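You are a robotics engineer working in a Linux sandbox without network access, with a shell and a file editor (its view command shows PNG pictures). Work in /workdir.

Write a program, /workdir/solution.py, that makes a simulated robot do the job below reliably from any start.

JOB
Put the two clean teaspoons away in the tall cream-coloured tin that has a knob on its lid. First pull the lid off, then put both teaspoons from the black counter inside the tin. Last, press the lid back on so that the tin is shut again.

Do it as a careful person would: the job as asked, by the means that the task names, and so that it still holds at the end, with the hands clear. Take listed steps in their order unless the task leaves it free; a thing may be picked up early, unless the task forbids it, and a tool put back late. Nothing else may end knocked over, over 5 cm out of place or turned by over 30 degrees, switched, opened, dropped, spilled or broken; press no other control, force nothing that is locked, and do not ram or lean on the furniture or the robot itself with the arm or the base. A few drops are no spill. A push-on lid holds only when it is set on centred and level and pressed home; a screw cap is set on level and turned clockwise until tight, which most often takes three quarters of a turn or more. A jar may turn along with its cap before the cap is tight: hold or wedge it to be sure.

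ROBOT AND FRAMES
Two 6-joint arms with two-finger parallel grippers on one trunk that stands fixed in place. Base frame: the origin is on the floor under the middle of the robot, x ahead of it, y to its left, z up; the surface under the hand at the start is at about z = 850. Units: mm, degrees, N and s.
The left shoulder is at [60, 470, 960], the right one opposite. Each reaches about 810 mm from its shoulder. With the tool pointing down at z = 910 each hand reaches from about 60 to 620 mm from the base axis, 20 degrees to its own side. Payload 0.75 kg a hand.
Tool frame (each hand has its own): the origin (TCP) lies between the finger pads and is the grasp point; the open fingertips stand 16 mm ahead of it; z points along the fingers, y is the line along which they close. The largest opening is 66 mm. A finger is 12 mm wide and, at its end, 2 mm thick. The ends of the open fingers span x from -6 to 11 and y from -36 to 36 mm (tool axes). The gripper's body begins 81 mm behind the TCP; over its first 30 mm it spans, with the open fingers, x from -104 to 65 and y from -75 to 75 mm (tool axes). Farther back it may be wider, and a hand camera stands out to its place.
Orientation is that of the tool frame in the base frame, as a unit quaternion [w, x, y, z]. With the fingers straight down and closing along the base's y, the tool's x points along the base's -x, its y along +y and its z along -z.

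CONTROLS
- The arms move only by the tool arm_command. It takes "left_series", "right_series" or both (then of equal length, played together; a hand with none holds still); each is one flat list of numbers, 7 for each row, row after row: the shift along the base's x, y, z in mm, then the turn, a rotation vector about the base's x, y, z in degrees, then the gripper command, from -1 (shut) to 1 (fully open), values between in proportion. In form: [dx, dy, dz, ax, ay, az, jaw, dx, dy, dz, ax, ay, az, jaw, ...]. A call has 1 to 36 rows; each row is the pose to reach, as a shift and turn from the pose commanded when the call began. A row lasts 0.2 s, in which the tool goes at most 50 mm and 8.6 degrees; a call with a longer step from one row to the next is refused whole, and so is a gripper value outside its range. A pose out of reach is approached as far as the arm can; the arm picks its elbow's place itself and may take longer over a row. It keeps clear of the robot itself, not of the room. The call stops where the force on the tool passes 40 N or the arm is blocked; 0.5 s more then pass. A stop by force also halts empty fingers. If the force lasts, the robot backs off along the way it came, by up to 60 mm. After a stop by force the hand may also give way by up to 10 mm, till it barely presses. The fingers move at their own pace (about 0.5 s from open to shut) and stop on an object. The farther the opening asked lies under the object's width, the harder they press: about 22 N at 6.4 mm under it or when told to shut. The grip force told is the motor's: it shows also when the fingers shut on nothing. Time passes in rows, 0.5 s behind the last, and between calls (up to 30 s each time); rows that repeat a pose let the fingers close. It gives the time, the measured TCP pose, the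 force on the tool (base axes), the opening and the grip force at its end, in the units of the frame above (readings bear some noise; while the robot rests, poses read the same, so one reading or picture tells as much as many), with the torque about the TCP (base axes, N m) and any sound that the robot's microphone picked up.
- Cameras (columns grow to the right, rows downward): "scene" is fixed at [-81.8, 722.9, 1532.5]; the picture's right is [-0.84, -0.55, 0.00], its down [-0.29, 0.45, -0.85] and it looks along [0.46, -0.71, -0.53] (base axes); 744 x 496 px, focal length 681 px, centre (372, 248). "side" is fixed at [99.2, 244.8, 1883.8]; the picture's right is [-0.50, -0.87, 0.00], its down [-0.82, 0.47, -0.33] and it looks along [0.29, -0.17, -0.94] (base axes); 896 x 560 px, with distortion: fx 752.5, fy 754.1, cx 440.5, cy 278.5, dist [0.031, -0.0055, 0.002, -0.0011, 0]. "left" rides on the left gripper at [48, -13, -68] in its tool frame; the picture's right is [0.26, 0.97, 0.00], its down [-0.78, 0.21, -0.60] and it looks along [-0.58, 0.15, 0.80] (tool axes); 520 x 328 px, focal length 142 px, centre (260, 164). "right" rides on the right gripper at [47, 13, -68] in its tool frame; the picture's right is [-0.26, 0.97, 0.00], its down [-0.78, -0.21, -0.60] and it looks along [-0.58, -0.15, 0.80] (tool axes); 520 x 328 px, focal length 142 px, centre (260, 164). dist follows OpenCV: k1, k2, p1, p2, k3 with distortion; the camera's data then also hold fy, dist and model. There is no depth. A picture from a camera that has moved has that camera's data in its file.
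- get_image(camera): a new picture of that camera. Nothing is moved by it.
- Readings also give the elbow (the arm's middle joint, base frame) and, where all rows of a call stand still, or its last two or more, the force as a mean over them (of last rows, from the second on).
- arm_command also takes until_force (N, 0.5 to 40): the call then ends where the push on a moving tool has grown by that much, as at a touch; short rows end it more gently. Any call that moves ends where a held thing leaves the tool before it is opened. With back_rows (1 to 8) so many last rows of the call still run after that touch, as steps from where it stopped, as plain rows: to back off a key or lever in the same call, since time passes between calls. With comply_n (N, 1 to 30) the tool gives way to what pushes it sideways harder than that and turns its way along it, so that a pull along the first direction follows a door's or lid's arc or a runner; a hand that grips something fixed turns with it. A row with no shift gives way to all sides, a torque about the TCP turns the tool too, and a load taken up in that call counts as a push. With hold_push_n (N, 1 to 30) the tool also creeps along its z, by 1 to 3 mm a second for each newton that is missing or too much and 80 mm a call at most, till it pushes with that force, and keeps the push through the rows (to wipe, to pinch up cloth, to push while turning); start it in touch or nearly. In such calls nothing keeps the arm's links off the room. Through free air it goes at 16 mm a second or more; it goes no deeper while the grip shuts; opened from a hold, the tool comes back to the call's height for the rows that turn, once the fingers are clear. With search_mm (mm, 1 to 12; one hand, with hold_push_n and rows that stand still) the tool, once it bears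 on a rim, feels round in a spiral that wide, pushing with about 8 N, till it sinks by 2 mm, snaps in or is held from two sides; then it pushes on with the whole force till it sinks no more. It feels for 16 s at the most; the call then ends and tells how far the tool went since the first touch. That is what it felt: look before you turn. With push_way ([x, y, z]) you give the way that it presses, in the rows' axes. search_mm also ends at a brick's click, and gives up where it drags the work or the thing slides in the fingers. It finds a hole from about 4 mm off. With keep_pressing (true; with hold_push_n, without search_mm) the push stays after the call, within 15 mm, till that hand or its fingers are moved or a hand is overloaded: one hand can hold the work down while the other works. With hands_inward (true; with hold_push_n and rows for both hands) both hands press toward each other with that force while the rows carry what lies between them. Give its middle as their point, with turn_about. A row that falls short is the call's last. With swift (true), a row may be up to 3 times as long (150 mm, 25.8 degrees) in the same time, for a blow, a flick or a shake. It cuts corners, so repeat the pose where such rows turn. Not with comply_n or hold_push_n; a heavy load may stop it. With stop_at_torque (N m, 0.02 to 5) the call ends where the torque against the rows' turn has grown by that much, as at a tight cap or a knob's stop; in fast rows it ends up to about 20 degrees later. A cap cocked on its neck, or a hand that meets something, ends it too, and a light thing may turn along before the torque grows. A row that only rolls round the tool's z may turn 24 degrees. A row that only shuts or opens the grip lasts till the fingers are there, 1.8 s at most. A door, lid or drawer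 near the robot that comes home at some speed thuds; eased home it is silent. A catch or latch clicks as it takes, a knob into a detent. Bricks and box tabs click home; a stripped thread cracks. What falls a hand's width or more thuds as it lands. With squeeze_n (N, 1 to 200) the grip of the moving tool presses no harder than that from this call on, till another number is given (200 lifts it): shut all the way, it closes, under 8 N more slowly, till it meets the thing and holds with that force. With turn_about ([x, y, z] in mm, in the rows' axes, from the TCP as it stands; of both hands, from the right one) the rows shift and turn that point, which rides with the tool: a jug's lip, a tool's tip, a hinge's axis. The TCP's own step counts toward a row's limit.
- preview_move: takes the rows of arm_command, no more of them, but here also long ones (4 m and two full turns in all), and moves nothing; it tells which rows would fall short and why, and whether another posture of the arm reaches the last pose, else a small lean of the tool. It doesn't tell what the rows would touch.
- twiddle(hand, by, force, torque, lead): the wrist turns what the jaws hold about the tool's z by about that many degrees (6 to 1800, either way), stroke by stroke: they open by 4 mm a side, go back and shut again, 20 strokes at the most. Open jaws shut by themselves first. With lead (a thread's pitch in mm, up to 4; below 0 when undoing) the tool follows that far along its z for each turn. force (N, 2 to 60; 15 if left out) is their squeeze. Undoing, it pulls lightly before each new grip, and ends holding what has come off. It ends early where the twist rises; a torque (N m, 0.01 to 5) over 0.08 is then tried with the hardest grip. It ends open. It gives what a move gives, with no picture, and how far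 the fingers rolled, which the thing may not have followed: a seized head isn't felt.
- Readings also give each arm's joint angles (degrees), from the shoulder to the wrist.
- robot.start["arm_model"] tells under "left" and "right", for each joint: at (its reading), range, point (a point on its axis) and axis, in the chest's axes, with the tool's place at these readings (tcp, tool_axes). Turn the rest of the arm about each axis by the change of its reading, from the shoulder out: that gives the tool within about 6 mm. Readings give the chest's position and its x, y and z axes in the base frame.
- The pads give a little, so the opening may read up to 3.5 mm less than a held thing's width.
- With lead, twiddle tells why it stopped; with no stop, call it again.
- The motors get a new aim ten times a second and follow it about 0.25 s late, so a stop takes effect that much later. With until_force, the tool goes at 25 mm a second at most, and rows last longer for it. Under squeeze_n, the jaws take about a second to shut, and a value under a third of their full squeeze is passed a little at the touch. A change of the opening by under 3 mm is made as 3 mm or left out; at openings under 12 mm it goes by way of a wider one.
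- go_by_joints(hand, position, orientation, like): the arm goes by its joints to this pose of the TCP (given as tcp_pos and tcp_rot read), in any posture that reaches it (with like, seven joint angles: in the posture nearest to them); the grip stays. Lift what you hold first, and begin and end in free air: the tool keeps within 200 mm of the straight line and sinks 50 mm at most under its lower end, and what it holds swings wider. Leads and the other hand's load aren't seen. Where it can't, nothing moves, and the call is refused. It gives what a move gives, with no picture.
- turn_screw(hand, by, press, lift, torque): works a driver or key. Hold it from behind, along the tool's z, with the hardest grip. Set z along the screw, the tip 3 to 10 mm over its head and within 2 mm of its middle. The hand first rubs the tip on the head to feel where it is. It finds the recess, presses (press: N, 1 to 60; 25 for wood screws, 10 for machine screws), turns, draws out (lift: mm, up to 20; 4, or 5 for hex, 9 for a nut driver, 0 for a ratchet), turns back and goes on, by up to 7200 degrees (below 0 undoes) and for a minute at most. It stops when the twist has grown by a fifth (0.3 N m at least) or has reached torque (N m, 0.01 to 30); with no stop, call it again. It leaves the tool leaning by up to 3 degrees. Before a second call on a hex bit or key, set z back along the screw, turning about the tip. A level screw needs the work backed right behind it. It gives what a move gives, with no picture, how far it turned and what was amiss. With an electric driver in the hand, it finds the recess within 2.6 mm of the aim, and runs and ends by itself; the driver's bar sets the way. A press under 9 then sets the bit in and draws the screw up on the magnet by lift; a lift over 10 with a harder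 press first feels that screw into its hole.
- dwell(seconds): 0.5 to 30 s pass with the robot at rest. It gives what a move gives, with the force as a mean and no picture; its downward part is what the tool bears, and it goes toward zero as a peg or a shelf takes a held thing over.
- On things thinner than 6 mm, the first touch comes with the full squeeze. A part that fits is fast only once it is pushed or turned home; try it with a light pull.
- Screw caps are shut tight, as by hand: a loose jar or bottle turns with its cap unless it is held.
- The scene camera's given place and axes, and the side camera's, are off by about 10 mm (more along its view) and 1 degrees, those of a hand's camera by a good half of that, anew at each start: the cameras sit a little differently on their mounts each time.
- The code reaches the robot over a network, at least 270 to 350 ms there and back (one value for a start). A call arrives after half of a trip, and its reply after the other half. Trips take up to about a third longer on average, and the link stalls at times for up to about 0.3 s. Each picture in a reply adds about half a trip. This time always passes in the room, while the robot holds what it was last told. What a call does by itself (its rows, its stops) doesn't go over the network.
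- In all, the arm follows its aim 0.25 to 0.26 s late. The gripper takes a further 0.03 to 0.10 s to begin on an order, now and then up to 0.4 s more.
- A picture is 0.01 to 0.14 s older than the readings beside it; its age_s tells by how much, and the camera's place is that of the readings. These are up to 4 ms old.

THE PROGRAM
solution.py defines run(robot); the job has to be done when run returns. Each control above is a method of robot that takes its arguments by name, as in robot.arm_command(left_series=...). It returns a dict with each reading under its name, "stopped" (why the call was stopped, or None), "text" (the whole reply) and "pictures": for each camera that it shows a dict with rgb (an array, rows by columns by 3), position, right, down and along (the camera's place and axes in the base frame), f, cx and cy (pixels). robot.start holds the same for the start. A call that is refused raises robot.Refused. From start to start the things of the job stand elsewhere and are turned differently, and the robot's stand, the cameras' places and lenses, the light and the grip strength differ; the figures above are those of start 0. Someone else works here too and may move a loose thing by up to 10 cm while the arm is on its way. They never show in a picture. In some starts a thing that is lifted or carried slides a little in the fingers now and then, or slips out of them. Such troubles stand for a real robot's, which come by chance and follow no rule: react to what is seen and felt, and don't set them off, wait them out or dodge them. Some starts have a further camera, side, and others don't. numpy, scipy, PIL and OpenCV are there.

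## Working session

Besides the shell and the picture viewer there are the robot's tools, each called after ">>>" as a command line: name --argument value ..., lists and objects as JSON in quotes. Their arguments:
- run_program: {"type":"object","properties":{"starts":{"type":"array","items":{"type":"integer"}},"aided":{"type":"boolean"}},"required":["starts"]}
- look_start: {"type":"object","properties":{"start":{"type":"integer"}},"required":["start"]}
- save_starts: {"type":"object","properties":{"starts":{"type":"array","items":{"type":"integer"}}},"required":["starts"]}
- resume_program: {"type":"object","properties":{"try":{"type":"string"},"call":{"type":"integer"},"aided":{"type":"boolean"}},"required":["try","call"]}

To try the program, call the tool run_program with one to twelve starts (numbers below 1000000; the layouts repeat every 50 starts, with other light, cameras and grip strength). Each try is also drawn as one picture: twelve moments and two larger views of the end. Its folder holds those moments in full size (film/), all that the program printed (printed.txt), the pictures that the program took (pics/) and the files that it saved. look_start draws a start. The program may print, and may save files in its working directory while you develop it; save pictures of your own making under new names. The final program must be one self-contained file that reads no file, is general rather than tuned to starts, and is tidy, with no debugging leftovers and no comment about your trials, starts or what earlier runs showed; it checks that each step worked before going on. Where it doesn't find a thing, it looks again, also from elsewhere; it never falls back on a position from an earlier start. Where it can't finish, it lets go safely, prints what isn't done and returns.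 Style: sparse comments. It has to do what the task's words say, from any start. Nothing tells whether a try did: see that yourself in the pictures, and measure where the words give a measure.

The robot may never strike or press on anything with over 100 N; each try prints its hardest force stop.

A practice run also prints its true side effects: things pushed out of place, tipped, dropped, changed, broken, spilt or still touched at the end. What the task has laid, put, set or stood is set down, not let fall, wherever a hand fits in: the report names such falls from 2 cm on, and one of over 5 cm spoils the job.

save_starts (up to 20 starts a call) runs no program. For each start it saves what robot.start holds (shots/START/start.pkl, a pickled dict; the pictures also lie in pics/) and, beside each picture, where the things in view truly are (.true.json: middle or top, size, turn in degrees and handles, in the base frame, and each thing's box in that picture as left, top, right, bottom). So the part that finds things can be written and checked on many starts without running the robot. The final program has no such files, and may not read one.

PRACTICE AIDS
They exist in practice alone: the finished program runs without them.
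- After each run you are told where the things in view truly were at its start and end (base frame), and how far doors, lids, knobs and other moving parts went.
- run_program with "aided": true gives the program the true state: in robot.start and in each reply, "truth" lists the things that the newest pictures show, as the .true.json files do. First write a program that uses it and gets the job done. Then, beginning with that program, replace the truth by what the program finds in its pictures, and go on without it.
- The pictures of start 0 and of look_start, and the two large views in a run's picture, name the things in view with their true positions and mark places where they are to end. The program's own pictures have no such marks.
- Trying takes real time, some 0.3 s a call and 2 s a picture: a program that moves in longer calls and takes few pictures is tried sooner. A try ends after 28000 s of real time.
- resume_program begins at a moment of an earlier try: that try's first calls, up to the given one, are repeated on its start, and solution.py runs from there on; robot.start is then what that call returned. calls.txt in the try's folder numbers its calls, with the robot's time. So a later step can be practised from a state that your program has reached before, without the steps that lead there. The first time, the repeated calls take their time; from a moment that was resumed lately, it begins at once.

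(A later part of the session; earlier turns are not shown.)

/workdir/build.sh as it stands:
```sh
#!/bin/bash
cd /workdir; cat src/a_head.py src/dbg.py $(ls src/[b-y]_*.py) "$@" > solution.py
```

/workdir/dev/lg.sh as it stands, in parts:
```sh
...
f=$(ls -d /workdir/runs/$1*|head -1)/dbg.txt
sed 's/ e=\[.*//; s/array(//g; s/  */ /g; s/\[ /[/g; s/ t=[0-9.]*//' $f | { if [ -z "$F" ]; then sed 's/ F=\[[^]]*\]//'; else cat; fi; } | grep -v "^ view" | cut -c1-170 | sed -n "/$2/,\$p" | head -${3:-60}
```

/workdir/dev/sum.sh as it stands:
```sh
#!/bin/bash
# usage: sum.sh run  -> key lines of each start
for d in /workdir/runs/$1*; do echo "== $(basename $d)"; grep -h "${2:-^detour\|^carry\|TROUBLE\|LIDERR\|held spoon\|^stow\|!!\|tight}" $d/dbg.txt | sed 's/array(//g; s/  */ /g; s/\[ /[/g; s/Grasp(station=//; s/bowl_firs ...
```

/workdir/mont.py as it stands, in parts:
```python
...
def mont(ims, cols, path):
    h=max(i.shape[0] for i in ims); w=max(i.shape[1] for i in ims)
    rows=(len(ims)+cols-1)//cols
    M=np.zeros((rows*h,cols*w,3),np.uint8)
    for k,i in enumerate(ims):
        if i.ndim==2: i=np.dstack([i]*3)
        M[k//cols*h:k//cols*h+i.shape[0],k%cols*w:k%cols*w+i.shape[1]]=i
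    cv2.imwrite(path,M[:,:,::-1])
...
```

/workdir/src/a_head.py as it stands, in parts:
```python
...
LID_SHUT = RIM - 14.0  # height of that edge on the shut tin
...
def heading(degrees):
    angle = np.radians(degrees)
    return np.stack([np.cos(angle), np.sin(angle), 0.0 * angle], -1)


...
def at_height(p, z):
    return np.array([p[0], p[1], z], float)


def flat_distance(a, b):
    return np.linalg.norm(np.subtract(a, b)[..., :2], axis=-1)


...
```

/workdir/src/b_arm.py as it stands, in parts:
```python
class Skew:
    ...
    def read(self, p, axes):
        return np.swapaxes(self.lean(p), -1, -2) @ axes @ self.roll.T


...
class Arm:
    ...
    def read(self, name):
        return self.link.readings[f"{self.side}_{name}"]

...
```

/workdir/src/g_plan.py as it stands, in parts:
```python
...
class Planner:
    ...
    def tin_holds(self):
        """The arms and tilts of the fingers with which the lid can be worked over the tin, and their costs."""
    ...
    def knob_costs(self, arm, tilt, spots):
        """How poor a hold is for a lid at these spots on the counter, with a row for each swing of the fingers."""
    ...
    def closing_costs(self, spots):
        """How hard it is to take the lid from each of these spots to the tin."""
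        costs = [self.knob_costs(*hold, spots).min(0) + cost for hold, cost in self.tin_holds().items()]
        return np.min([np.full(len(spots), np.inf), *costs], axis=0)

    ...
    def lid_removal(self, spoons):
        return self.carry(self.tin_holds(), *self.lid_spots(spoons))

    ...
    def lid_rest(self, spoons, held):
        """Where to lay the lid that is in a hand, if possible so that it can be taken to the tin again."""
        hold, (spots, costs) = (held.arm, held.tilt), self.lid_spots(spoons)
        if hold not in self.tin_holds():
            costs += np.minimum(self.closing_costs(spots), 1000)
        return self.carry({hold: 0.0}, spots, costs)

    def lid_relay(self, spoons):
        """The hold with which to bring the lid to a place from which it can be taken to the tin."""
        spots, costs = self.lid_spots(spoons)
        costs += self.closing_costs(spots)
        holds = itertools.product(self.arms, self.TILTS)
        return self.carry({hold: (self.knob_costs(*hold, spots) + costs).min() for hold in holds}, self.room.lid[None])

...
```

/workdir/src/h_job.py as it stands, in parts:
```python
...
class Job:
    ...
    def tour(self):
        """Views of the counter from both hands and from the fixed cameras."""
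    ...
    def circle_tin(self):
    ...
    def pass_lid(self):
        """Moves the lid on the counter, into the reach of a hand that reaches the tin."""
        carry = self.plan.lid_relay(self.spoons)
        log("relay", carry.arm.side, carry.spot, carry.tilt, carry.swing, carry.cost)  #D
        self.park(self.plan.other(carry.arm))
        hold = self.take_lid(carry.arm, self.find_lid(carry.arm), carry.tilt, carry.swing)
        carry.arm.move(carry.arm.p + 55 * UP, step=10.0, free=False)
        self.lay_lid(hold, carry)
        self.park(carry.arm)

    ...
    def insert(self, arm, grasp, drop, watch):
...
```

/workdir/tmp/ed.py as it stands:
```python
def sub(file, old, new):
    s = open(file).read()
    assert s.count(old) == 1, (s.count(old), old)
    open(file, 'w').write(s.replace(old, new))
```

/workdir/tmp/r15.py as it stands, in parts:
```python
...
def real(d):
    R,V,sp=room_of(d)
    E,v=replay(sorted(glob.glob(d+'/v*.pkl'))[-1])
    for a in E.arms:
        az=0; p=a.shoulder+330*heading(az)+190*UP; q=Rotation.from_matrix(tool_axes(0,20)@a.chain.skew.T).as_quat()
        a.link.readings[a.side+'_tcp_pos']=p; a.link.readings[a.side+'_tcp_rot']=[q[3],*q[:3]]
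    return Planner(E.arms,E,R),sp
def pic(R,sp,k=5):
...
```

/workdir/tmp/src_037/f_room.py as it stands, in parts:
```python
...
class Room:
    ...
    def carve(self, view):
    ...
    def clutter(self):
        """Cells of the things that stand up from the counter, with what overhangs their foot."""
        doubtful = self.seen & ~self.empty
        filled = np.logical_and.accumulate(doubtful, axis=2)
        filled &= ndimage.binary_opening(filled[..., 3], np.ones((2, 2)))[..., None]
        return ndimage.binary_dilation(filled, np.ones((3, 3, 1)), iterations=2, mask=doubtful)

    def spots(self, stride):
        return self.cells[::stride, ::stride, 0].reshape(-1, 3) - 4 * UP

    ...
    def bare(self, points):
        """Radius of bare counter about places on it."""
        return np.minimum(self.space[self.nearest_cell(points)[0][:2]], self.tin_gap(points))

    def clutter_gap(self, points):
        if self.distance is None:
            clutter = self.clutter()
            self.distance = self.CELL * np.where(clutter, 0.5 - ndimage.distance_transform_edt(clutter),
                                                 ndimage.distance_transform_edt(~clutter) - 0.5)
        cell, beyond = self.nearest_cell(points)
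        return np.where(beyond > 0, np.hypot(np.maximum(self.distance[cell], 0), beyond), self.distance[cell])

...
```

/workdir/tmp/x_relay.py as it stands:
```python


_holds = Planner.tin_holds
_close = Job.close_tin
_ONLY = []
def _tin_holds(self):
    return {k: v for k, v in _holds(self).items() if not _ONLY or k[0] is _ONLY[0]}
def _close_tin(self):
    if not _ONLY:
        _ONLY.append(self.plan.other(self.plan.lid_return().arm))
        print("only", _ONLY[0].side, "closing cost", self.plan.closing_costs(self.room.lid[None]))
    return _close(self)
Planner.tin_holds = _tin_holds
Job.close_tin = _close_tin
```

>>> run_program --starts '[203,218,226,234]' --aided true

```text
start 203: the program ran to its end; ended at 335 s after 171 calls; force stops 0; side effects: none; picture: runs/041_start203/film.png
truly, at the start (base frame, mm): tea canister middle [527.0, 36.0, 917.0], turned -129.0 degrees; teaspoon middle [460.0, 200.0, 857.0], turned -90.0 degrees; teaspoon middle [480.0, -190.0, 857.0], turned -90.0 degrees; can of tomatoes middle [380.0, 0.0, 905.0], turned -90.0 degrees; lid middle [527.0, 36.0, 993.0], turned -129.0 degrees; ramekin middle [400.0, -360.0, 873.0], turned -90.0 degrees
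truly, at the end (base frame, mm): tea canister middle [527.0, 36.0, 917.0], turned -129.0 degrees; teaspoon middle [534.0, 44.0, 908.0], turned 137.0 degrees; teaspoon middle [525.0, 36.0, 907.0], turned -115.0 degrees; ramekin middle [400.0, -360.0, 873.0], turned -90.0 degrees; kitchen scale middle [440.0, -580.0, 859.0], turned -90.0 degrees; kitchen scale tare button middle [354.0, -635.0, 869.0], slid to -0.0 (shut 0.0, open 2.0); garlic bulb middle [619.0, 519.0, 877.0], turned -90.0 degrees; garlic skin middle [608.0, 517.0, 866.0], turned -90.0 degrees; garlic skin middle [613.0, 506.0, 866.0], turned -90.0 degrees; mortar middle [648.0, -412.0, 895.0], turned -90.0 degrees; garlic skin middle [628.0, 507.0, 866.0], turned -90.0 degrees; garlic skin middle [629.0, 524.0, 866.0], turned -90.0 degrees; pestle middle [670.0, -620.0, 869.0], turned -65.0 degrees
truly, parts that move: kitchen scale tare button slides from 0 (shut) to 2 (open) mm: -0 at the start, -0 to -0 on the way, -0 at the end
only right closing cost [inf]
  trouble: _close_tin 147 there is no way to carry the lid
  trouble: _close_tin 154 there is no way to carry the lid
  trouble: _close_tin 161 there is no way to carry the lid
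  trouble: _close_tin 168 there is no way to carry the lid
Stopped: there is no way to carry the lid.
Not done: the tin is not shut.

start 218: the program ran to its end; ended at 346 s after 176 calls; force stops 0; side effects: none; picture: runs/041_start218/film.png
truly, at the start (base frame, mm): tea canister middle [502.0, 58.0, 917.0], turned -158.0 degrees; teaspoon middle [460.0, 250.0, 857.0], turned -90.0 degrees; teaspoon middle [480.0, -140.0, 857.0], turned -90.0 degrees; can of tomatoes middle [380.0, 50.0, 905.0], turned -90.0 degrees; lid middle [502.0, 58.0, 993.0], turned -158.0 degrees; kitchen scale tare button middle [354.0, -585.0, 869.0], slid to -0.0 (shut 0.0, open 2.0); kitchen scale middle [440.0, -530.0, 859.0], turned -90.0 degrees; ramekin middle [400.0, -310.0, 873.0], turned -90.0 degrees
truly, at the end (base frame, mm): tea canister middle [502.0, 58.0, 917.0], turned -158.0 degrees; teaspoon middle [509.0, 65.0, 907.0], turned 138.0 degrees; teaspoon middle [504.0, 73.0, 916.0], turned -110.0 degrees; kitchen scale middle [440.0, -530.0, 859.0], turned -90.0 degrees; kitchen scale tare button middle [354.0, -585.0, 869.0], slid to -0.0 (shut 0.0, open 2.0); ramekin middle [400.0, -310.0, 873.0], turned -90.0 degrees; garlic bulb middle [619.0, 569.0, 877.0], turned -90.0 degrees; garlic skin middle [608.0, 567.0, 866.0], turned -90.0 degrees; garlic skin middle [613.0, 556.0, 866.0], turned -90.0 degrees; garlic skin middle [628.0, 557.0, 866.0], turned -90.0 degrees; mortar middle [648.0, -362.0, 895.0], turned -90.0 degrees; pestle middle [670.0, -570.0, 869.0], turned -65.0 degrees
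truly, parts that move: kitchen scale tare button slides from 0 (shut) to 2 (open) mm: -0 at the start, -0 to -0 on the way, -0 at the end
only right closing cost [inf]
  trouble: _close_tin 152 there is no way to carry the lid
  trouble: _close_tin 159 there is no way to carry the lid
  trouble: _close_tin 166 there is no way to carry the lid
  trouble: _close_tin 173 there is no way to carry the lid
Stopped: there is no way to carry the lid.
Not done: the tin is not shut.

start 226: the program ran to its end; ended at 351 s after 179 calls; force stops 0; side effects: none; picture: runs/041_start226/film.png
truly, at the start (base frame, mm): tea canister middle [521.0, -50.0, 917.0], turned -177.0 degrees; teaspoon middle [410.0, 200.0, 857.0], turned -90.0 degrees; teaspoon middle [430.0, -190.0, 857.0], turned -90.0 degrees; can of tomatoes middle [330.0, 0.0, 905.0], turned -90.0 degrees; lid middle [521.0, -50.0, 993.0], turned -177.0 degrees; garlic bulb middle [569.0, 519.0, 877.0], turned -90.0 degrees; ramekin middle [350.0, -360.0, 873.0], turned -90.0 degrees; garlic skin middle [558.0, 516.0, 866.0], turned -90.0 degrees; garlic skin middle [563.0, 505.0, 866.0], turned -90.0 degrees; garlic skin middle [579.0, 507.0, 866.0], turned -90.0 degrees; garlic skin middle [579.0, 524.0, 866.0], turned -90.0 degrees
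truly, at the end (base frame, mm): tea canister middle [521.0, -50.0, 917.0], turned -177.0 degrees; teaspoon middle [530.0, -46.0, 907.0], turned 117.0 degrees; teaspoon middle [518.0, -47.0, 907.0], turned -138.0 degrees; kitchen scale middle [390.0, -580.0, 859.0], turned -90.0 degrees; ramekin middle [350.0, -360.0, 873.0], turned -90.0 degrees; garlic bulb middle [569.0, 519.0, 877.0], turned -90.0 degrees; mortar middle [598.0, -412.0, 895.0], turned -90.0 degrees; kitchen scale tare button middle [304.0, -635.0, 869.0], slid to -0.0 (shut 0.0, open 2.0); garlic skin middle [558.0, 516.0, 866.0], turned -90.0 degrees; garlic skin middle [563.0, 505.0, 866.0], turned -90.0 degrees; garlic skin middle [579.0, 507.0, 866.0], turned -90.0 degrees; garlic skin middle [579.0, 524.0, 866.0], turned -90.0 degrees; pestle middle [620.0, -620.0, 869.0], turned -65.0 degrees
truly, parts that move: kitchen scale tare button slides from 0 (shut) to 2 (open) mm: -0 at the start, -0 to -0 on the way, -0 at the end
only left closing cost [inf]
  trouble: _close_tin 155 there is no way to carry the lid
  trouble: _close_tin 162 there is no way to carry the lid
  trouble: _close_tin 169 there is no way to carry the lid
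  trouble: _close_tin 176 there is no way to carry the lid
Stopped: there is no way to carry the lid.
Not done: the tin is not shut.

start 234: the program ran to its end; ended at 463 s after 230 calls; force stops 0; side effects: none; picture: runs/041_start234/film.png
truly, at the start (base frame, mm): tea canister middle [548.0, 0.0, 917.0], turned -76.0 degrees; teaspoon middle [410.0, 150.0, 857.0], turned -90.0 degrees; teaspoon middle [430.0, -240.0, 857.0], turned -90.0 degrees; can of tomatoes middle [330.0, -50.0, 905.0], turned -90.0 degrees; lid middle [548.0, 0.0, 993.0], turned -76.0 degrees; ramekin middle [350.0, -410.0, 873.0], turned -90.0 degrees
truly, at the end (base frame, mm): tea canister middle [549.0, 1.0, 917.0], turned -76.0 degrees; teaspoon middle [566.0, 0.0, 917.0], turned -170.0 degrees; teaspoon middle [549.0, 2.0, 908.0], turned -137.0 degrees; ramekin middle [350.0, -410.0, 873.0], turned -90.0 degrees; garlic bulb middle [569.0, 469.0, 877.0], turned -90.0 degrees; kitchen scale middle [390.0, -630.0, 859.0], turned -90.0 degrees; mortar middle [598.0, -462.0, 895.0], turned -90.0 degrees; garlic skin middle [558.0, 466.0, 866.0], turned -90.0 degrees; garlic skin middle [563.0, 455.0, 866.0], turned -90.0 degrees; garlic skin middle [579.0, 457.0, 866.0], turned -90.0 degrees; kitchen scale tare button middle [304.0, -685.0, 869.0], slid to -0.0 (shut 0.0, open 2.0); pestle middle [620.0, -670.0, 869.0], turned -65.0 degrees
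truly, parts that move: kitchen scale tare button slides from 0 (shut) to 2 (open) mm: -0 at the start, -0 to -0 on the way, -0 at the end; dial turns from 0 (shut) to 355 (open) degrees: 0 at the start, 0 to 0 on the way, 0 at the end
  trouble: stow_spoon 98 something slipped out of the left hand
only right closing cost [inf]
  trouble: _close_tin 200 there is no way to carry the lid
  trouble: _close_tin 209 there is no way to carry the lid
  trouble: _close_tin 218 there is no way to carry the lid
  trouble: _close_tin 227 there is no way to carry the lid
Stopped: there is no way to carry the lid.
Not done: the tin is not shut.
```

```bash
cd /workdir; sed -i 's/tool_axes(0,20)@a.chain.skew.T/a.chain.skew.read(p,tool_axes(0,20))/' tmp/r15.py; cat > tmp/r20.py <<'E'
exec(open('/workdir/tmp/r15.py').read().split("if __name__=='__main__':\n    P")[0])
ims=[]
for d in sorted(glob.glob('runs/041*'))+['runs/039_start223']:
    P,sp=real(d); R=P.room
    if '039' in d: R.tin=R.tin+[5,-68,0]
    im,px=pic(R,sp,5)
    S=R.spots(3); S=S[R.bare(S)>68]
    C=[np.min([P.knob_costs(a,t,S).min(0) for t in range(18,61,3)],axis=0) for a in P.arms]
    C2=[np.min([P.knob_costs(a,t,S).min(0) for t in P.TILTS],axis=0) for a in P.arms]
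    print(d,R.tin,len(S),[np.isfinite(c).sum() for c in C],np.isfinite(C[0]+C[1]).sum(),np.isfinite(C2[0]+C2[1]).sum(),[(a.side,t) for a,t in P.tin_holds()])
    for s,l,r in zip(S,*C2):
        col=(255,255,255) if np.isfinite(l+r) else (255,0,255) if np.isfinite(l) else (0,0,0) if np.isfinite(r) else (128,128,128)
        cv2.circle(im,px(s),3,col,-1)
    ims.append(im)
mont(ims,2,'tmp/s.png')
E
python3 tmp/r20.py; grep -n "tea \|lid \|carry" runs/039_start223/dbg.txt | tail -12
```

```text
no tin scene
runs/041_start203 [527.  36. 985.] 386 [np.int64(184), np.int64(72)] 0 0 [('left', 36), ('left', 39), ('left', 42), ('left', 45), ('left', 48), ('left', 51), ('left', 54), ('left', 57), ('left', 60), ('right', 45), ('right', 48), ('right', 51), ('right', 54), ('right', 57), ('right', 60)]
runs/041_start218 [502.  58. 985.] 476 [np.int64(216), np.int64(70)] 0 0 [('left', 36), ('left', 39), ('left', 42), ('left', 45), ('left', 48), ('left', 51), ('left', 54), ('left', 57), ('left', 60), ('right', 45), ('right', 48), ('right', 51), ('right', 54), ('right', 57), ('right', 60)]
runs/041_start226 [521. -50. 985.] 420 [np.int64(173), np.int64(84)] 0 0 [('left', 48), ('left', 51), ('left', 54), ('left', 57), ('left', 60), ('right', 36), ('right', 39), ('right', 42), ('right', 45), ('right', 48), ('right', 51), ('right', 54), ('right', 57), ('right', 60)]
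runs/041_start234 [548.   0. 985.] 458 [np.int64(194), np.int64(118)] 0 0 [('left', 42), ('left', 45), ('left', 48), ('left', 51), ('left', 54), ('left', 57), ('left', 60), ('right', 45), ('right', 48), ('right', 51), ('right', 54), ('right', 57), ('right', 60)]
runs/039_start223 [605. -45. 985.] 360 [np.int64(169), np.int64(60)] 9 9 [('right', 48), ('right', 51), ('right', 54), ('right', 57), ('right', 60)]
236:    = tea [632.2 -32.3 983.8] [0.9 0.5] 1.0 145 ('err', array([-2.8,  2.7, -0.7]), 0)
239:    = lid [608.6 193.3 849.1] [ 0.6 -0.5] 0.85 93 ('err', array([-7.4,  4.3, -0.9]), 0)
240:TROUBLE close_tin there is no way to carry the lid
246:    = tea [632.2 -32.3 983.8] [1.  0.5] 0.98 133 ('err', array([-2.8,  2.7, -0.7]), 0)
249:    = lid [610.1 193.2 849.6] [ 0.4 -0.4] 0.86 97 ('err', array([-5.9,  4.2, -0.4]), 0)
250:TROUBLE close_tin there is no way to carry the lid
256:    = tea [632.2 -32.4 983.6] [1.  0.6] 0.99 142 ('err', array([-2.8,  2.6, -0.9]), 0)
259:    = lid [609.8 193.6 850.3] [ 0.4 -0.5] 0.87 93 ('err', array([-6.2,  4.6,  0.3]), 0)
260:TROUBLE close_tin there is no way to carry the lid
266:    = tea [631.9 -32.4 983.9] [1.  0.6] 1.0 146 ('err', array([-3.1,  2.6, -0.6]), 0)
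269:    = lid [609.8 193.1 849. ] [ 0.4 -0.2] 0.87 94 ('err', array([-6.2,  4.1, -1. ]), 0)
270:TROUBLE close_tin there is no way to carry the lid
```

View /workdir/tmp/s.png

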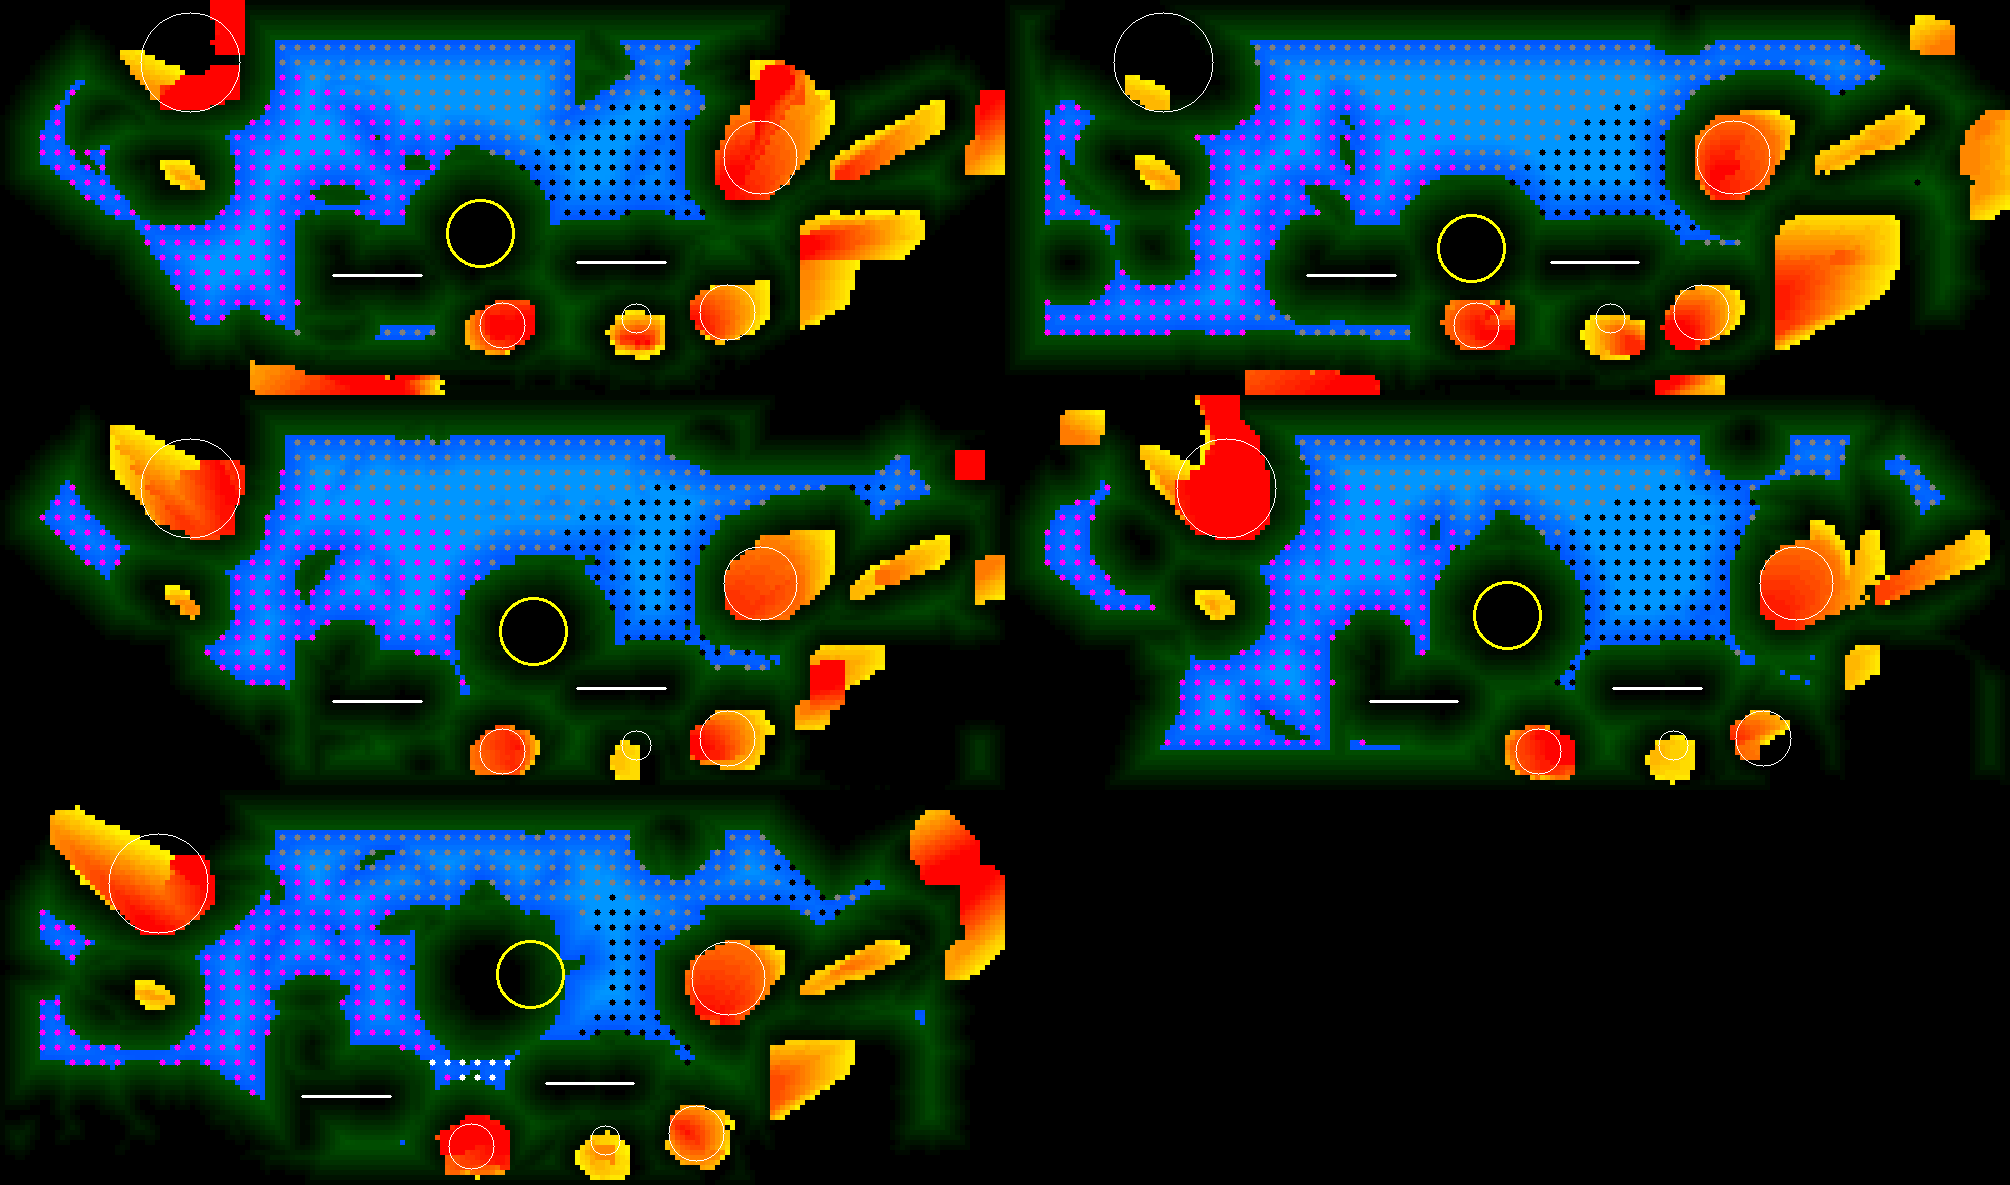

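```bash
cd /workdir; cat > tmp/r21.py <<'E'
exec(open('/workdir/tmp/r15.py').read().split("if __name__=='__main__':\n    P")[0])
import time
rng=np.random.default_rng(0)
tot=np.zeros(4,int)
for d in sorted(glob.glob('runs/039*')):
    P,sp=real(d); R=P.room; tin0=R.tin.copy()
    R.lid=at_height(R.tin,LID_SHUT); c=P.lid_removal(sp); R.lid=c.spot
    foot=R.clutter().any(2); xy=R.cells[:,:,0]
    fresh=np.minimum(8*ndimage.distance_transform_edt(~foot)-6, xy[...,0]-(sp[0].middle[0]-150))
    near=(flat_distance(xy,tin0)<260)
    R.space=np.where(near,np.maximum(R.space,fresh),R.space)
    out=''
    for k in range(16):
        R.tin=tin0+rng.uniform(40,100)*heading(k*22.5)
        if R.clutter_gap(at_height(R.tin,880))<60 or flat_distance(R.tin,R.lid)<115: out+=' '; continue
        if not P.tin_holds(): out+='X'; tot[0]+=1; continue
        if P.closing_costs(R.lid[None])[0]<np.inf: out+='.'; tot[1]+=1; continue
        try:
            t=time.time(); r=P.lid_relay([]); s=P.lid_rest([],r); out+='r'; tot[2]+=1
        except Failure: out+='F'; tot[3]+=1
    print(d,tin0[:2],c.arm.side,c.spot[:2],out,flush=True)
print(tot)
E
time python3 tmp/r21.py
```

```text
runs/039_start200 [448. -19.] left [584. 112.] ......     .....
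runs/039_start214 [495. -83.] right [ 656. -176.] .......  ..... .
no tin scene
runs/039_start219 [481.  72.] left [608. 208.] .. ....   ......
runs/039_start220 [574.  12.] left [608. 184.] .. . ..........r
runs/039_start223 [600.  23.] left [608. 184.] XX.  .......rrXX
runs/039_start224 [625. -69.] right [ 680. -248.] XXXXr........  X
runs/039_start225 [ 570. -145.] right [ 680. -248.] F.........FFF   
runs/039_start227 [566.  -4.] right [ 632. -176.] X.rrr......... .
runs/039_start228 [459. -70.] right [ 632. -152.] ......     ... .
runs/039_start237 [579.   7.] left [632. 160.] X..   ......r.r.
runs/039_start240 [622.  68.] left [632. 232.] X..   ........XX
no tin scene
runs/039_start244 [627. -76.] right [ 704. -248.] XXXXr........ ..
[ 18 125  10   4]
real	1m39.904s
user	1m38.084s
sys	0m0.580s
```

```bash
cd /workdir; cat tmp/ed.py; python3 - <<'E'
import sys; sys.path.insert(0,'/workdir/tmp')
from ed import sub
sub('/workdir/src/h_job.py','''        carry = self.plan.lid_relay(self.spoons)
''','''        for view in self.tour() + self.circle_tin():
            if view.tool:
                self.room.carve(view)
        carry = self.plan.lid_relay(self.spoons)
''')
E
grep -n -A8 "def pass_lid" src/h_job.py; ./build.sh tmp/x_relay.py
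```

```text
def sub(file, old, new):
    s = open(file).read()
    assert s.count(old) == 1, (s.count(old), old)
    open(file, 'w').write(s.replace(old, new))
360:    def pass_lid(self):
361-        """Moves the lid on the counter, into the reach of a hand that reaches the tin."""
362-        for view in self.tour() + self.circle_tin():
363-            if view.tool:
364-                self.room.carve(view)
365-        carry = self.plan.lid_relay(self.spoons)
366-        log("relay", carry.arm.side, carry.spot, carry.tilt, carry.swing, carry.cost)  #D
367-        self.park(self.plan.other(carry.arm))
368-        hold = self.take_lid(carry.arm, self.find_lid(carry.arm), carry.tilt, carry.swing)
```

>>> run_program --starts '[270,287,277]' --aided true

```text
start 270: the program ran to its end; ended at 745 s after 363 calls; force stops 0; side effects: none; picture: runs/042_start270/film.png
truly, at the start (base frame, mm): tea canister middle [574.0, 12.0, 917.0], turned 167.0 degrees; teaspoon middle [410.0, 250.0, 857.0], turned -90.0 degrees; teaspoon middle [430.0, -140.0, 857.0], turned -90.0 degrees; can of tomatoes middle [330.0, 50.0, 905.0], turned -90.0 degrees; lid middle [574.0, 12.0, 993.0], turned 167.0 degrees; ramekin middle [350.0, -310.0, 873.0], turned -90.0 degrees
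truly, at the end (base frame, mm): tea canister middle [578.0, 10.0, 917.0], turned 166.0 degrees; teaspoon middle [570.0, 8.0, 907.0], turned 100.0 degrees; teaspoon middle [577.0, 10.0, 906.0], turned -153.0 degrees; kitchen scale middle [390.0, -530.0, 859.0], turned -90.0 degrees; kitchen scale tare button middle [304.0, -585.0, 869.0], slid to -0.0 (shut 0.0, open 2.0); ramekin middle [350.0, -310.0, 873.0], turned -90.0 degrees; mortar middle [598.0, -362.0, 895.0], turned -90.0 degrees; pestle middle [620.0, -570.0, 869.0], turned -65.0 degrees
truly, parts that move: kitchen scale tare button slides from 0 (shut) to 2 (open) mm: -0 at the start, -0 to -0 on the way, -0 at the end; dial turns from 0 (shut) to 355 (open) degrees: 0 at the start, 0 to 0 on the way, 0 at the end
  trouble: stow_spoon 86 a teaspoon is not where it was
only right closing cost [inf]
  trouble: _close_tin 231 something slipped out of the left hand

start 287: the program ran to its end; ended at 557 s after 291 calls; force stops 0; side effects: none; picture: runs/042_start287/film.png
truly, at the start (base frame, mm): tea canister middle [579.0, 7.0, 917.0], turned 55.0 degrees; teaspoon middle [410.0, 250.0, 857.0], turned -90.0 degrees; teaspoon middle [430.0, -140.0, 857.0], turned -90.0 degrees; can of tomatoes middle [330.0, 50.0, 905.0], turned -90.0 degrees; lid middle [579.0, 7.0, 993.0], turned 55.0 degrees; ramekin middle [350.0, -310.0, 873.0], turned -90.0 degrees
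truly, at the end (base frame, mm): tea canister middle [579.0, 7.0, 917.0], turned 55.0 degrees; teaspoon middle [597.0, 7.0, 917.0], turned 135.0 degrees; teaspoon middle [589.0, 11.0, 914.0], turned -147.0 degrees; kitchen scale middle [390.0, -530.0, 859.0], turned -90.0 degrees; kitchen scale tare button middle [304.0, -585.0, 869.0], slid to -0.0 (shut 0.0, open 2.0); ramekin middle [350.0, -310.0, 873.0], turned -90.0 degrees; garlic bulb middle [569.0, 569.0, 877.0], turned -90.0 degrees; garlic skin middle [558.0, 566.0, 866.0], turned -90.0 degrees; garlic skin middle [563.0, 555.0, 866.0], turned -90.0 degrees; mortar middle [598.0, -362.0, 895.0], turned -90.0 degrees; garlic skin middle [579.0, 557.0, 866.0], turned -90.0 degrees; pestle middle [620.0, -570.0, 869.0], turned -65.0 degrees
truly, parts that move: kitchen scale tare button slides from 0 (shut) to 2 (open) mm: -0 at the start, -0 to -0 on the way, -0 at the end; dial turns from 0 (shut) to 355 (open) degrees: 0 at the start, 0 to 0 on the way, 0 at the end
only right closing cost [inf]
  trouble: _close_tin 224 the lid is not where it was
  trouble: _close_tin 245 the lid is not where it was
  trouble: _close_tin 266 the lid is not where it was
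  trouble: _close_tin 287 the lid is not where it was
Stopped: the lid is not where it was.
Not done: the tin is not shut.

start 277: the program ran to its end; ended at 474 s after 249 calls; force stops 0; side effects: none; picture: runs/042_start277/film.png
truly, at the start (base frame, mm): tea canister middle [566.0, -4.0, 917.0], turned -127.0 degrees; teaspoon middle [410.0, 150.0, 857.0], turned -90.0 degrees; teaspoon middle [430.0, -240.0, 857.0], turned -90.0 degrees; can of tomatoes middle [330.0, -50.0, 905.0], turned -90.0 degrees; lid middle [566.0, -4.0, 993.0], turned -127.0 degrees; ramekin middle [350.0, -410.0, 873.0], turned -90.0 degrees
truly, at the end (base frame, mm): tea canister middle [562.0, -7.0, 917.0], turned -129.0 degrees; teaspoon middle [568.0, -3.0, 906.0], turned 118.0 degrees; teaspoon middle [568.0, 0.0, 914.0], turned -135.0 degrees; ramekin middle [350.0, -410.0, 873.0], turned -90.0 degrees; kitchen scale middle [390.0, -630.0, 859.0], turned -90.0 degrees; mortar middle [598.0, -462.0, 895.0], turned -90.0 degrees; kitchen scale tare button middle [304.0, -685.0, 869.0], slid to -0.0 (shut 0.0, open 2.0); pestle middle [620.0, -670.0, 869.0], turned -65.0 degrees
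truly, parts that move: kitchen scale tare button slides from 0 (shut) to 2 (open) mm: -0 at the start, -0 to -0 on the way, -0 at the end; dial turns from 0 (shut) to 355 (open) degrees: 0 at the start, 0 to 0 on the way, 0 at the end
only left closing cost [inf]
```

```bash
cd /workdir; dev/sum.sh 042 '^relay\|^carry\|TROUBLE\|LIDERR\|!!\|tight'; echo; grep -n "" runs/042_start287/dbg.txt | sed 's/ e=\[.*//; s/array(//g; s/  */ /g; s/\[ /[/g; s/ t=[0-9.]*//; s/ F=\[[^]]*\]//' | sed -n '/:relay/,$p' | cut -c1-160 | head -70
```

```text
== 042_start270
carry left [656. 160. 850.] 57 -15 32.3
 !! pop 
TROUBLE stow_spoon a teaspoon is not where it was
relay left [656.1 159.7 850. ] 39 -15 382.9
 !!  stopped in row 1 (left hand): the held thing left the tool; the commanded pose is now the measured one
TROUBLE _close_tin something slipped out of the left hand
relay left [656.2 163.9 850. ] 39 0 378.2
carry right [455.4 -70.5 850. ] 60 45 48.8
 = LIDERR  -0.7 -0.8 0.8 tilt 13
 !! snap 
== 042_start277
carry right [680. -152. 850.] 54 0 31.6
 !! pop 
relay right [681. -153.7 850. ] 48 0 283.5
carry left [467. 112.1 850. ] 60 -15 20.2
 = LIDERR  2.1 2.5 1.4 tilt 13
 !! snap 
== 042_start287
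carry left [584. 160. 850.] 57 -15 31.8
 !! pop 
relay left [591.2 151.6 850. ] 60 -15 317.9
 tight route -7.1 [99.0, 30.0, 59.0, 68.0, 99.0, 20.0, 21.0, 40.0, 99.0]
carry right [457.3 51.1 850. ] 60 15 164.6
TROUBLE _close_tin the lid is not where it was
carry right [449.2 30. 850. ] 60 30 98.1
TROUBLE _close_tin the lid is not where it was
carry right [449.8 30.1 850. ] 60 30 104.6
TROUBLE _close_tin the lid is not where it was
carry right [450.5 29.1 850. ] 60 30 104.6
TROUBLE _close_tin the lid is not where it was

213:relay left [591.2 151.6 850. ] 60 -15 317.99037996051175
214:[183] l travel p=[527.6 206.1 997. ] err=[1. -0.1 3. ] tilt=36.2 w=66.0
215: view 57 left [184]
216: = lid [591.4 152.5 856.5] [0.2 0.3] 0.95 147 ('err', [-6.6, -11.5, 6.5]), 0)
217:[185] l travel p=[550.9 199.4 941. ] err=[1.7 3.1 -1.1] tilt=59.6 w=66.0
218: view 58 left [186]
219: = lid [578.1 161.4 839.7] [2.9 -2.4] 0.87 132 ('err', [-19.9, -2.6, -10.3]), 0)
220:[187] l move p=[562.7 179.5 895.7] err=[0.9 0.9 -1.5] tilt=60.0 w=66.0
221: view 59 left [188]
222: = lid [578.5 159. 839.4] [5. -3.8] 0.71 201 ('err', [-19.5, -5. , -10.6]), 0)
223:[189] l move p=[582.5 156.6 880.3] err=[0.7 0. -1.4] tilt=59.9 w=66.0
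224:[190] l move p=[581.1 155.7 880.6] err=[-0.7 -0.9 -1.1] tilt=59.8 w=66.0
225:[191] l move p=[581.2 156.9 880.5] err=[-0.6 0.3 -1.2] tilt=60.0 w=66.0
226:[192] l move p=[582.7 155.9 882.8] err=[0.9 -0.7 1.1] tilt=59.9 w=66.0
227:[193] l grip p=[582.9 155. 884.3] err=None tilt=60.0 w=17.5
228: view 60 left [194]
229: = lid [579. 158.3 840.9] [7.1 -3.9] 0.28 183 ('err', [-17. , -4.7, -9.1]), 0)
230:[195] l move p=[582.8 153.6 934.2] err=[-0.1 -1.4 -5.1] tilt=59.5 w=17.5
231: tight route -7.173220809623434 [99.0, 30.0, 59.0, 68.0, 99.0, 20.0, 21.0, 40.0, 99.0]
232:[197] l travel p=[439.7 32.8 953.8] err=[-0.3 -1.3 -1.1] tilt=60.0 w=17.5
233: view 61 left [198]
234: = lid [439.7 39.1 911.7] [0.4 -6. ] 0.03 144 ('err', [-8.3, -0.9, -9.3]), 2)
235:[199] l move p=[440. 35.4 908.4] err=[-0. 1.3 -0.5] tilt=59.9 w=17.5
236:[200] l move p=[439.6 35. 898.1] err=[-0.4 0.9 -0.8] tilt=59.9 w=17.5
237:[201] l move p=[439.9 34.3 896.7] err=[-0.1 0.2 1.6] tilt=60.1 w=17.5
238:[202] l move p=[440.2 34. 892.5] err=[0.2 -0.1 0.4] tilt=60.0 w=17.5
239:[203] l move p=[439.4 35.3 887.2] err=[-0.6 1.2 -1.9] tilt=59.7 w=17.5
240:[204] l move p=[439.5 34.6 885.1] err=[-0.5 0.5 0.9] tilt=59.9 w=17.5
241:[205] l move p=[441.2 34.5 883.2] err=[1.2 0.4 2. ] tilt=60.0 w=17.5
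242:[206] l move p=[440.9 35.1 881.6] err=[0.9 1. 3.4] tilt=60.6 w=17.5
243:[207] l move p=[442.7 33.4 881.2] err=[2.7 -0.7 6. ] tilt=60.5 w=17.5
244:[208] l relax p=[442.8 33.2 881.4] err=None tilt=60.5 w=17.5
245:[209] l grip p=[442.3 33.8 880.8] err=None tilt=60.4 w=66.0
246:[210] l move p=[444.1 77.2 923.7] err=[-0.4 -0. -1.8] tilt=60.4 w=66.0
247:[211] l travel p=[389.7 468.6 1153.4] err=[-0.3 -1.2 3.4] tilt=20.2 w=66.0
248:[212] r travel p=[504.9 -77.5 1074. ] err=[-1.1 0.8 0.3] tilt=36.0 w=66.0
249: view 62 right [213]
250: = tea [577.5 8.2 982.5] [0.7 0.6] 1.0 144 ('err', [-1.5, 1.2, -2. ]), 0)
251:[214] r travel p=[378.9 -64.8 979.9] err=[0.8 -1.5 -2.2] tilt=43.5 w=66.0
252: view 63 right [215]
253: = lid [457.5 51.4 844.6] [4.7 5.5] 0.68 112 ('err', [5.5, 12.4, -5.4]), 0)
254:carry right [457.3 51.1 850. ] 60 15 164.6116615776521
255:[216] l travel p=[477.1 116.7 1128.4] err=[-1.6 2.1 -0.7] tilt=35.7 w=66.0
256: view 64 left [217]
257: = tea [574.4 0.8 989.5] [1. -0.6] 1.0 110 ('err', [-4.6, -6.2, 5. ]), 0)
258: view 65 left [218]
259:[219] r travel p=[510.5 -69.2 1072.3] err=[-0.6 0.4 -1.4] tilt=35.8 w=66.0
260: view 66 right [220]
261: = tea [577.3 9.6 983.3] [0.5 0.4] 1.0 145 ('err', [-1.7, 2.6, -1.2]), 0)
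262:[221] r travel p=[521.9 -41.7 1049.5] err=[-0. 0.1 -0.6] tilt=59.7 w=66.0
263: view 67 right [222]
264: = tea [576.1 10.4 982.7] [-0.6 -0.2] 1.0 92 ('err', [-2.9, 3.4, -1.8]), 0)
265:[223] r travel p=[436.4 -1.3 927.3] err=[-1. 0.1 -2.8] tilt=59.6 w=66.0
266: view 68 right [224]
267: = lid [447.9 41.1 845.3] [1.3 4.4] 0.28 131 ('err', [-4.1, 2.1, -4.7]), 0)
268:TROUBLE _close_tin the lid is not where it was
269:[225] l grip p=[477.4 113.8 1129.5] err=None tilt=36.1 w=66.0
270:[226] l travel p=[389.6 469.2 1150.4] err=[-0.4 -0.6 0.4] tilt=19.8 w=66.0
271:[227] r grip p=[436.5 -2.2 925.1] err=None tilt=59.2 w=66.0
272:[228] r travel p=[388.2 -468.8 1152.3] err=[-1.8 1.4 2.3] tilt=20.5 w=66.0
273:[229] l travel p=[523. 77.7 1068.2] err=[-1.1 2.5 -1.9] tilt=35.6 w=66.0
274: view 69 left [230]
275: = tea [573.6 -0.4 990.2] [0.7 -0.6] 0.99 146 ('err', [-5.4, -7.4, 5.7]), 0)
276:[231] l travel p=[434.4 94.8 1028.3] err=[-0.4 0.1 -2.5] tilt=18.1 w=66.0
277: view 70 left [232]
278: = lid [449.2 30. 854.4] [0.5 0.3] 0.94 139 ('err', [-2.8, -9. , 4.4]), 0)
279:carry right [449.2 30. 850. ] 60 30 98.19113518514052
280:[233] r travel p=[398.1 -56.8 1001.8] err=[1.8 0.8 4.2] tilt=36.6 w=66.0
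281: view 71 right [234]
282: = lid [450.4 40.1 847.9] [0.4 -0.2] 0.87 140 ('err', [-1.6, 1.1, -2.1]), 0)
```

```bash
cd /workdir; cat dev/vs.py; python3 dev/vs.py 042_start287 3 1.25 58 59 60 61 63 68 70 71 75; grep -n "" runs/042_start287/dbg.txt | sed 's/ e=\[.*//; s/array(//g; s/  */ /g; s/\[ /[/g; s/ t=[0-9.]*//; s/ F=\[[^]]*\]//' | grep -B1 "= lid" | grep -v "^--" | paste - - | cut -c1-160; grep "^skew\|^calib" runs/042_start287/dbg.txt
```

```text
# usage: vs.py run cols scale n1 n2 ...  (masked views)
exec(open('/workdir/dev/load.py').read())
run=glob.glob(f'/workdir/runs/{sys.argv[1]}*')[0]; ims=[]
for n in sys.argv[4:]:
    v=replay(glob.glob(f'{run}/v{int(n):03d}_*.pkl')[0])[1]; im=masked(v) if not os.environ.get('RAW') else draw(v,[])
    k=float(sys.argv[3])*520/im.shape[1]; im=cv2.resize(im,None,fx=k,fy=k,interpolation=cv2.INTER_AREA if k<1 else cv2.INTER_CUBIC); cv2.putText(im,n,(4,16),0,.55,(255,255,0),1); ims.append(im)
mont(ims,int(sys.argv[2]),'/workdir/tmp/s.png')
56: view 17 left [53]	57: = lid [568.6 -5.2 978.6] [-0.6 1. ] 0.63 186 ('err', [-10.4, -12.2, 7.6]), 0)
59: view 18 left [55]	60: = lid [568.7 -5.1 978. ] [2.7 -1.6] 0.57 197 ('err', [-10.3, -12.1, 7. ]), 0)
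66: view 19 left [61]	67: = lid [569.6 -4.1 978.3] [3.1 -1.8] 0.54 156 ('err', [-9.4, -11.1, 7.3]), 0)
72: view 21 left [64]	73: = lid [569.9 -4.5 1016.6] [0.6 -0.5] 0.65 146 ('err', [-8.1, -10.5, 6.6]), 1)
75: view 22 left [66]	76: = lid [584.3 162.6 907.8] [1.5 -1.5] 0.49 138 ('err', [-7.7, -3.4, -0.2]), 1)
90: view 24 left [79]	91: = lid [591.1 150.9 856. ] [0.2 0.4] 0.95 138 ('err', [-6.9, -13.1, 6. ]), 0)
185: view 44 left [156]	186: = lid [591.2 151.6 855.9] [0.4 0.4] 0.94 145 ('err', [-6.8, -12.4, 5.9]), 0)
215: view 57 left [184]	216: = lid [591.4 152.5 856.5] [0.2 0.3] 0.95 147 ('err', [-6.6, -11.5, 6.5]), 0)
218: view 58 left [186]	219: = lid [578.1 161.4 839.7] [2.9 -2.4] 0.87 132 ('err', [-19.9, -2.6, -10.3]), 0)
221: view 59 left [188]	222: = lid [578.5 159. 839.4] [5. -3.8] 0.71 201 ('err', [-19.5, -5. , -10.6]), 0)
228: view 60 left [194]	229: = lid [579. 158.3 840.9] [7.1 -3.9] 0.28 183 ('err', [-17. , -4.7, -9.1]), 0)
233: view 61 left [198]	234: = lid [439.7 39.1 911.7] [0.4 -6. ] 0.03 144 ('err', [-8.3, -0.9, -9.3]), 2)
252: view 63 right [215]	253: = lid [457.5 51.4 844.6] [4.7 5.5] 0.68 112 ('err', [5.5, 12.4, -5.4]), 0)
266: view 68 right [224]	267: = lid [447.9 41.1 845.3] [1.3 4.4] 0.28 131 ('err', [-4.1, 2.1, -4.7]), 0)
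277: view 70 left [232]	278: = lid [449.2 30. 854.4] [0.5 0.3] 0.94 139 ('err', [-2.8, -9. , 4.4]), 0)
281: view 71 right [234]	282: = lid [450.4 40.1 847.9] [0.4 -0.2] 0.87 140 ('err', [-1.6, 1.1, -2.1]), 0)
294: view 76 right [243]	295: = lid [446.9 43.1 846.7] [-0.5 -4.2] 0.47 143 ('err', [-5.1, 4.1, -3.3]), 0)
297: view 77 right [245]	298: = lid [449.2 44.6 844.3] [-1.3 -3.8] 0.29 143 ('err', [-2.8, 5.6, -5.7]), 0)
308: view 79 left [253]	309: = lid [449.8 30.1 854. ] [0.5 0.2] 0.94 138 ('err', [-2.2, -8.9, 4. ]), 0)
312: view 80 right [255]	313: = lid [456.5 49. 846.4] [4.8 5.9] 0.64 115 ('err', [4.5, 10. , -3.6]), 0)
325: view 85 right [264]	326: = lid [445. 31.5 848. ] [3. 4.5] 0.36 128 ('err', [-7. , -7.5, -2. ]), 0)
328: view 86 right [266]	329: = lid [446.5 37.2 845.9] [2.9 6.2] 0.3 142 ('err', [-5.5, -1.8, -4.1]), 0)
339: view 88 left [274]	340: = lid [450.5 29.1 854.3] [0.7 0.5] 0.94 139 ('err', [-1.5, -9.9, 4.3]), 0)
343: view 89 right [276]	344: = lid [450.6 39.4 847. ] [0.1 0.1] 0.86 137 ('err', [-1.4, 0.4, -3. ]), 0)
356: view 94 right [285]	357: = lid [447.8 43.2 845.3] [-0.9 -2.4] 0.36 140 ('err', [-4.2, 4.2, -4.7]), 0)
359: view 95 right [287]	360: = lid [449.2 43.9 843.9] [-1.1 -2.3] 0.31 147 ('err', [-2.8, 4.9, -6.1]), 0)
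calibrate left [ 0.6 -1.2 -7.5  0.1  0.4  0. ] 1.0
calibrate right [ 1.1  1.8 11.7  0.1 -0.4  0.5] 1.0
skew left [-4.   2.8  3.8]
skew right [ 2.1 -0.3  0.8]
```

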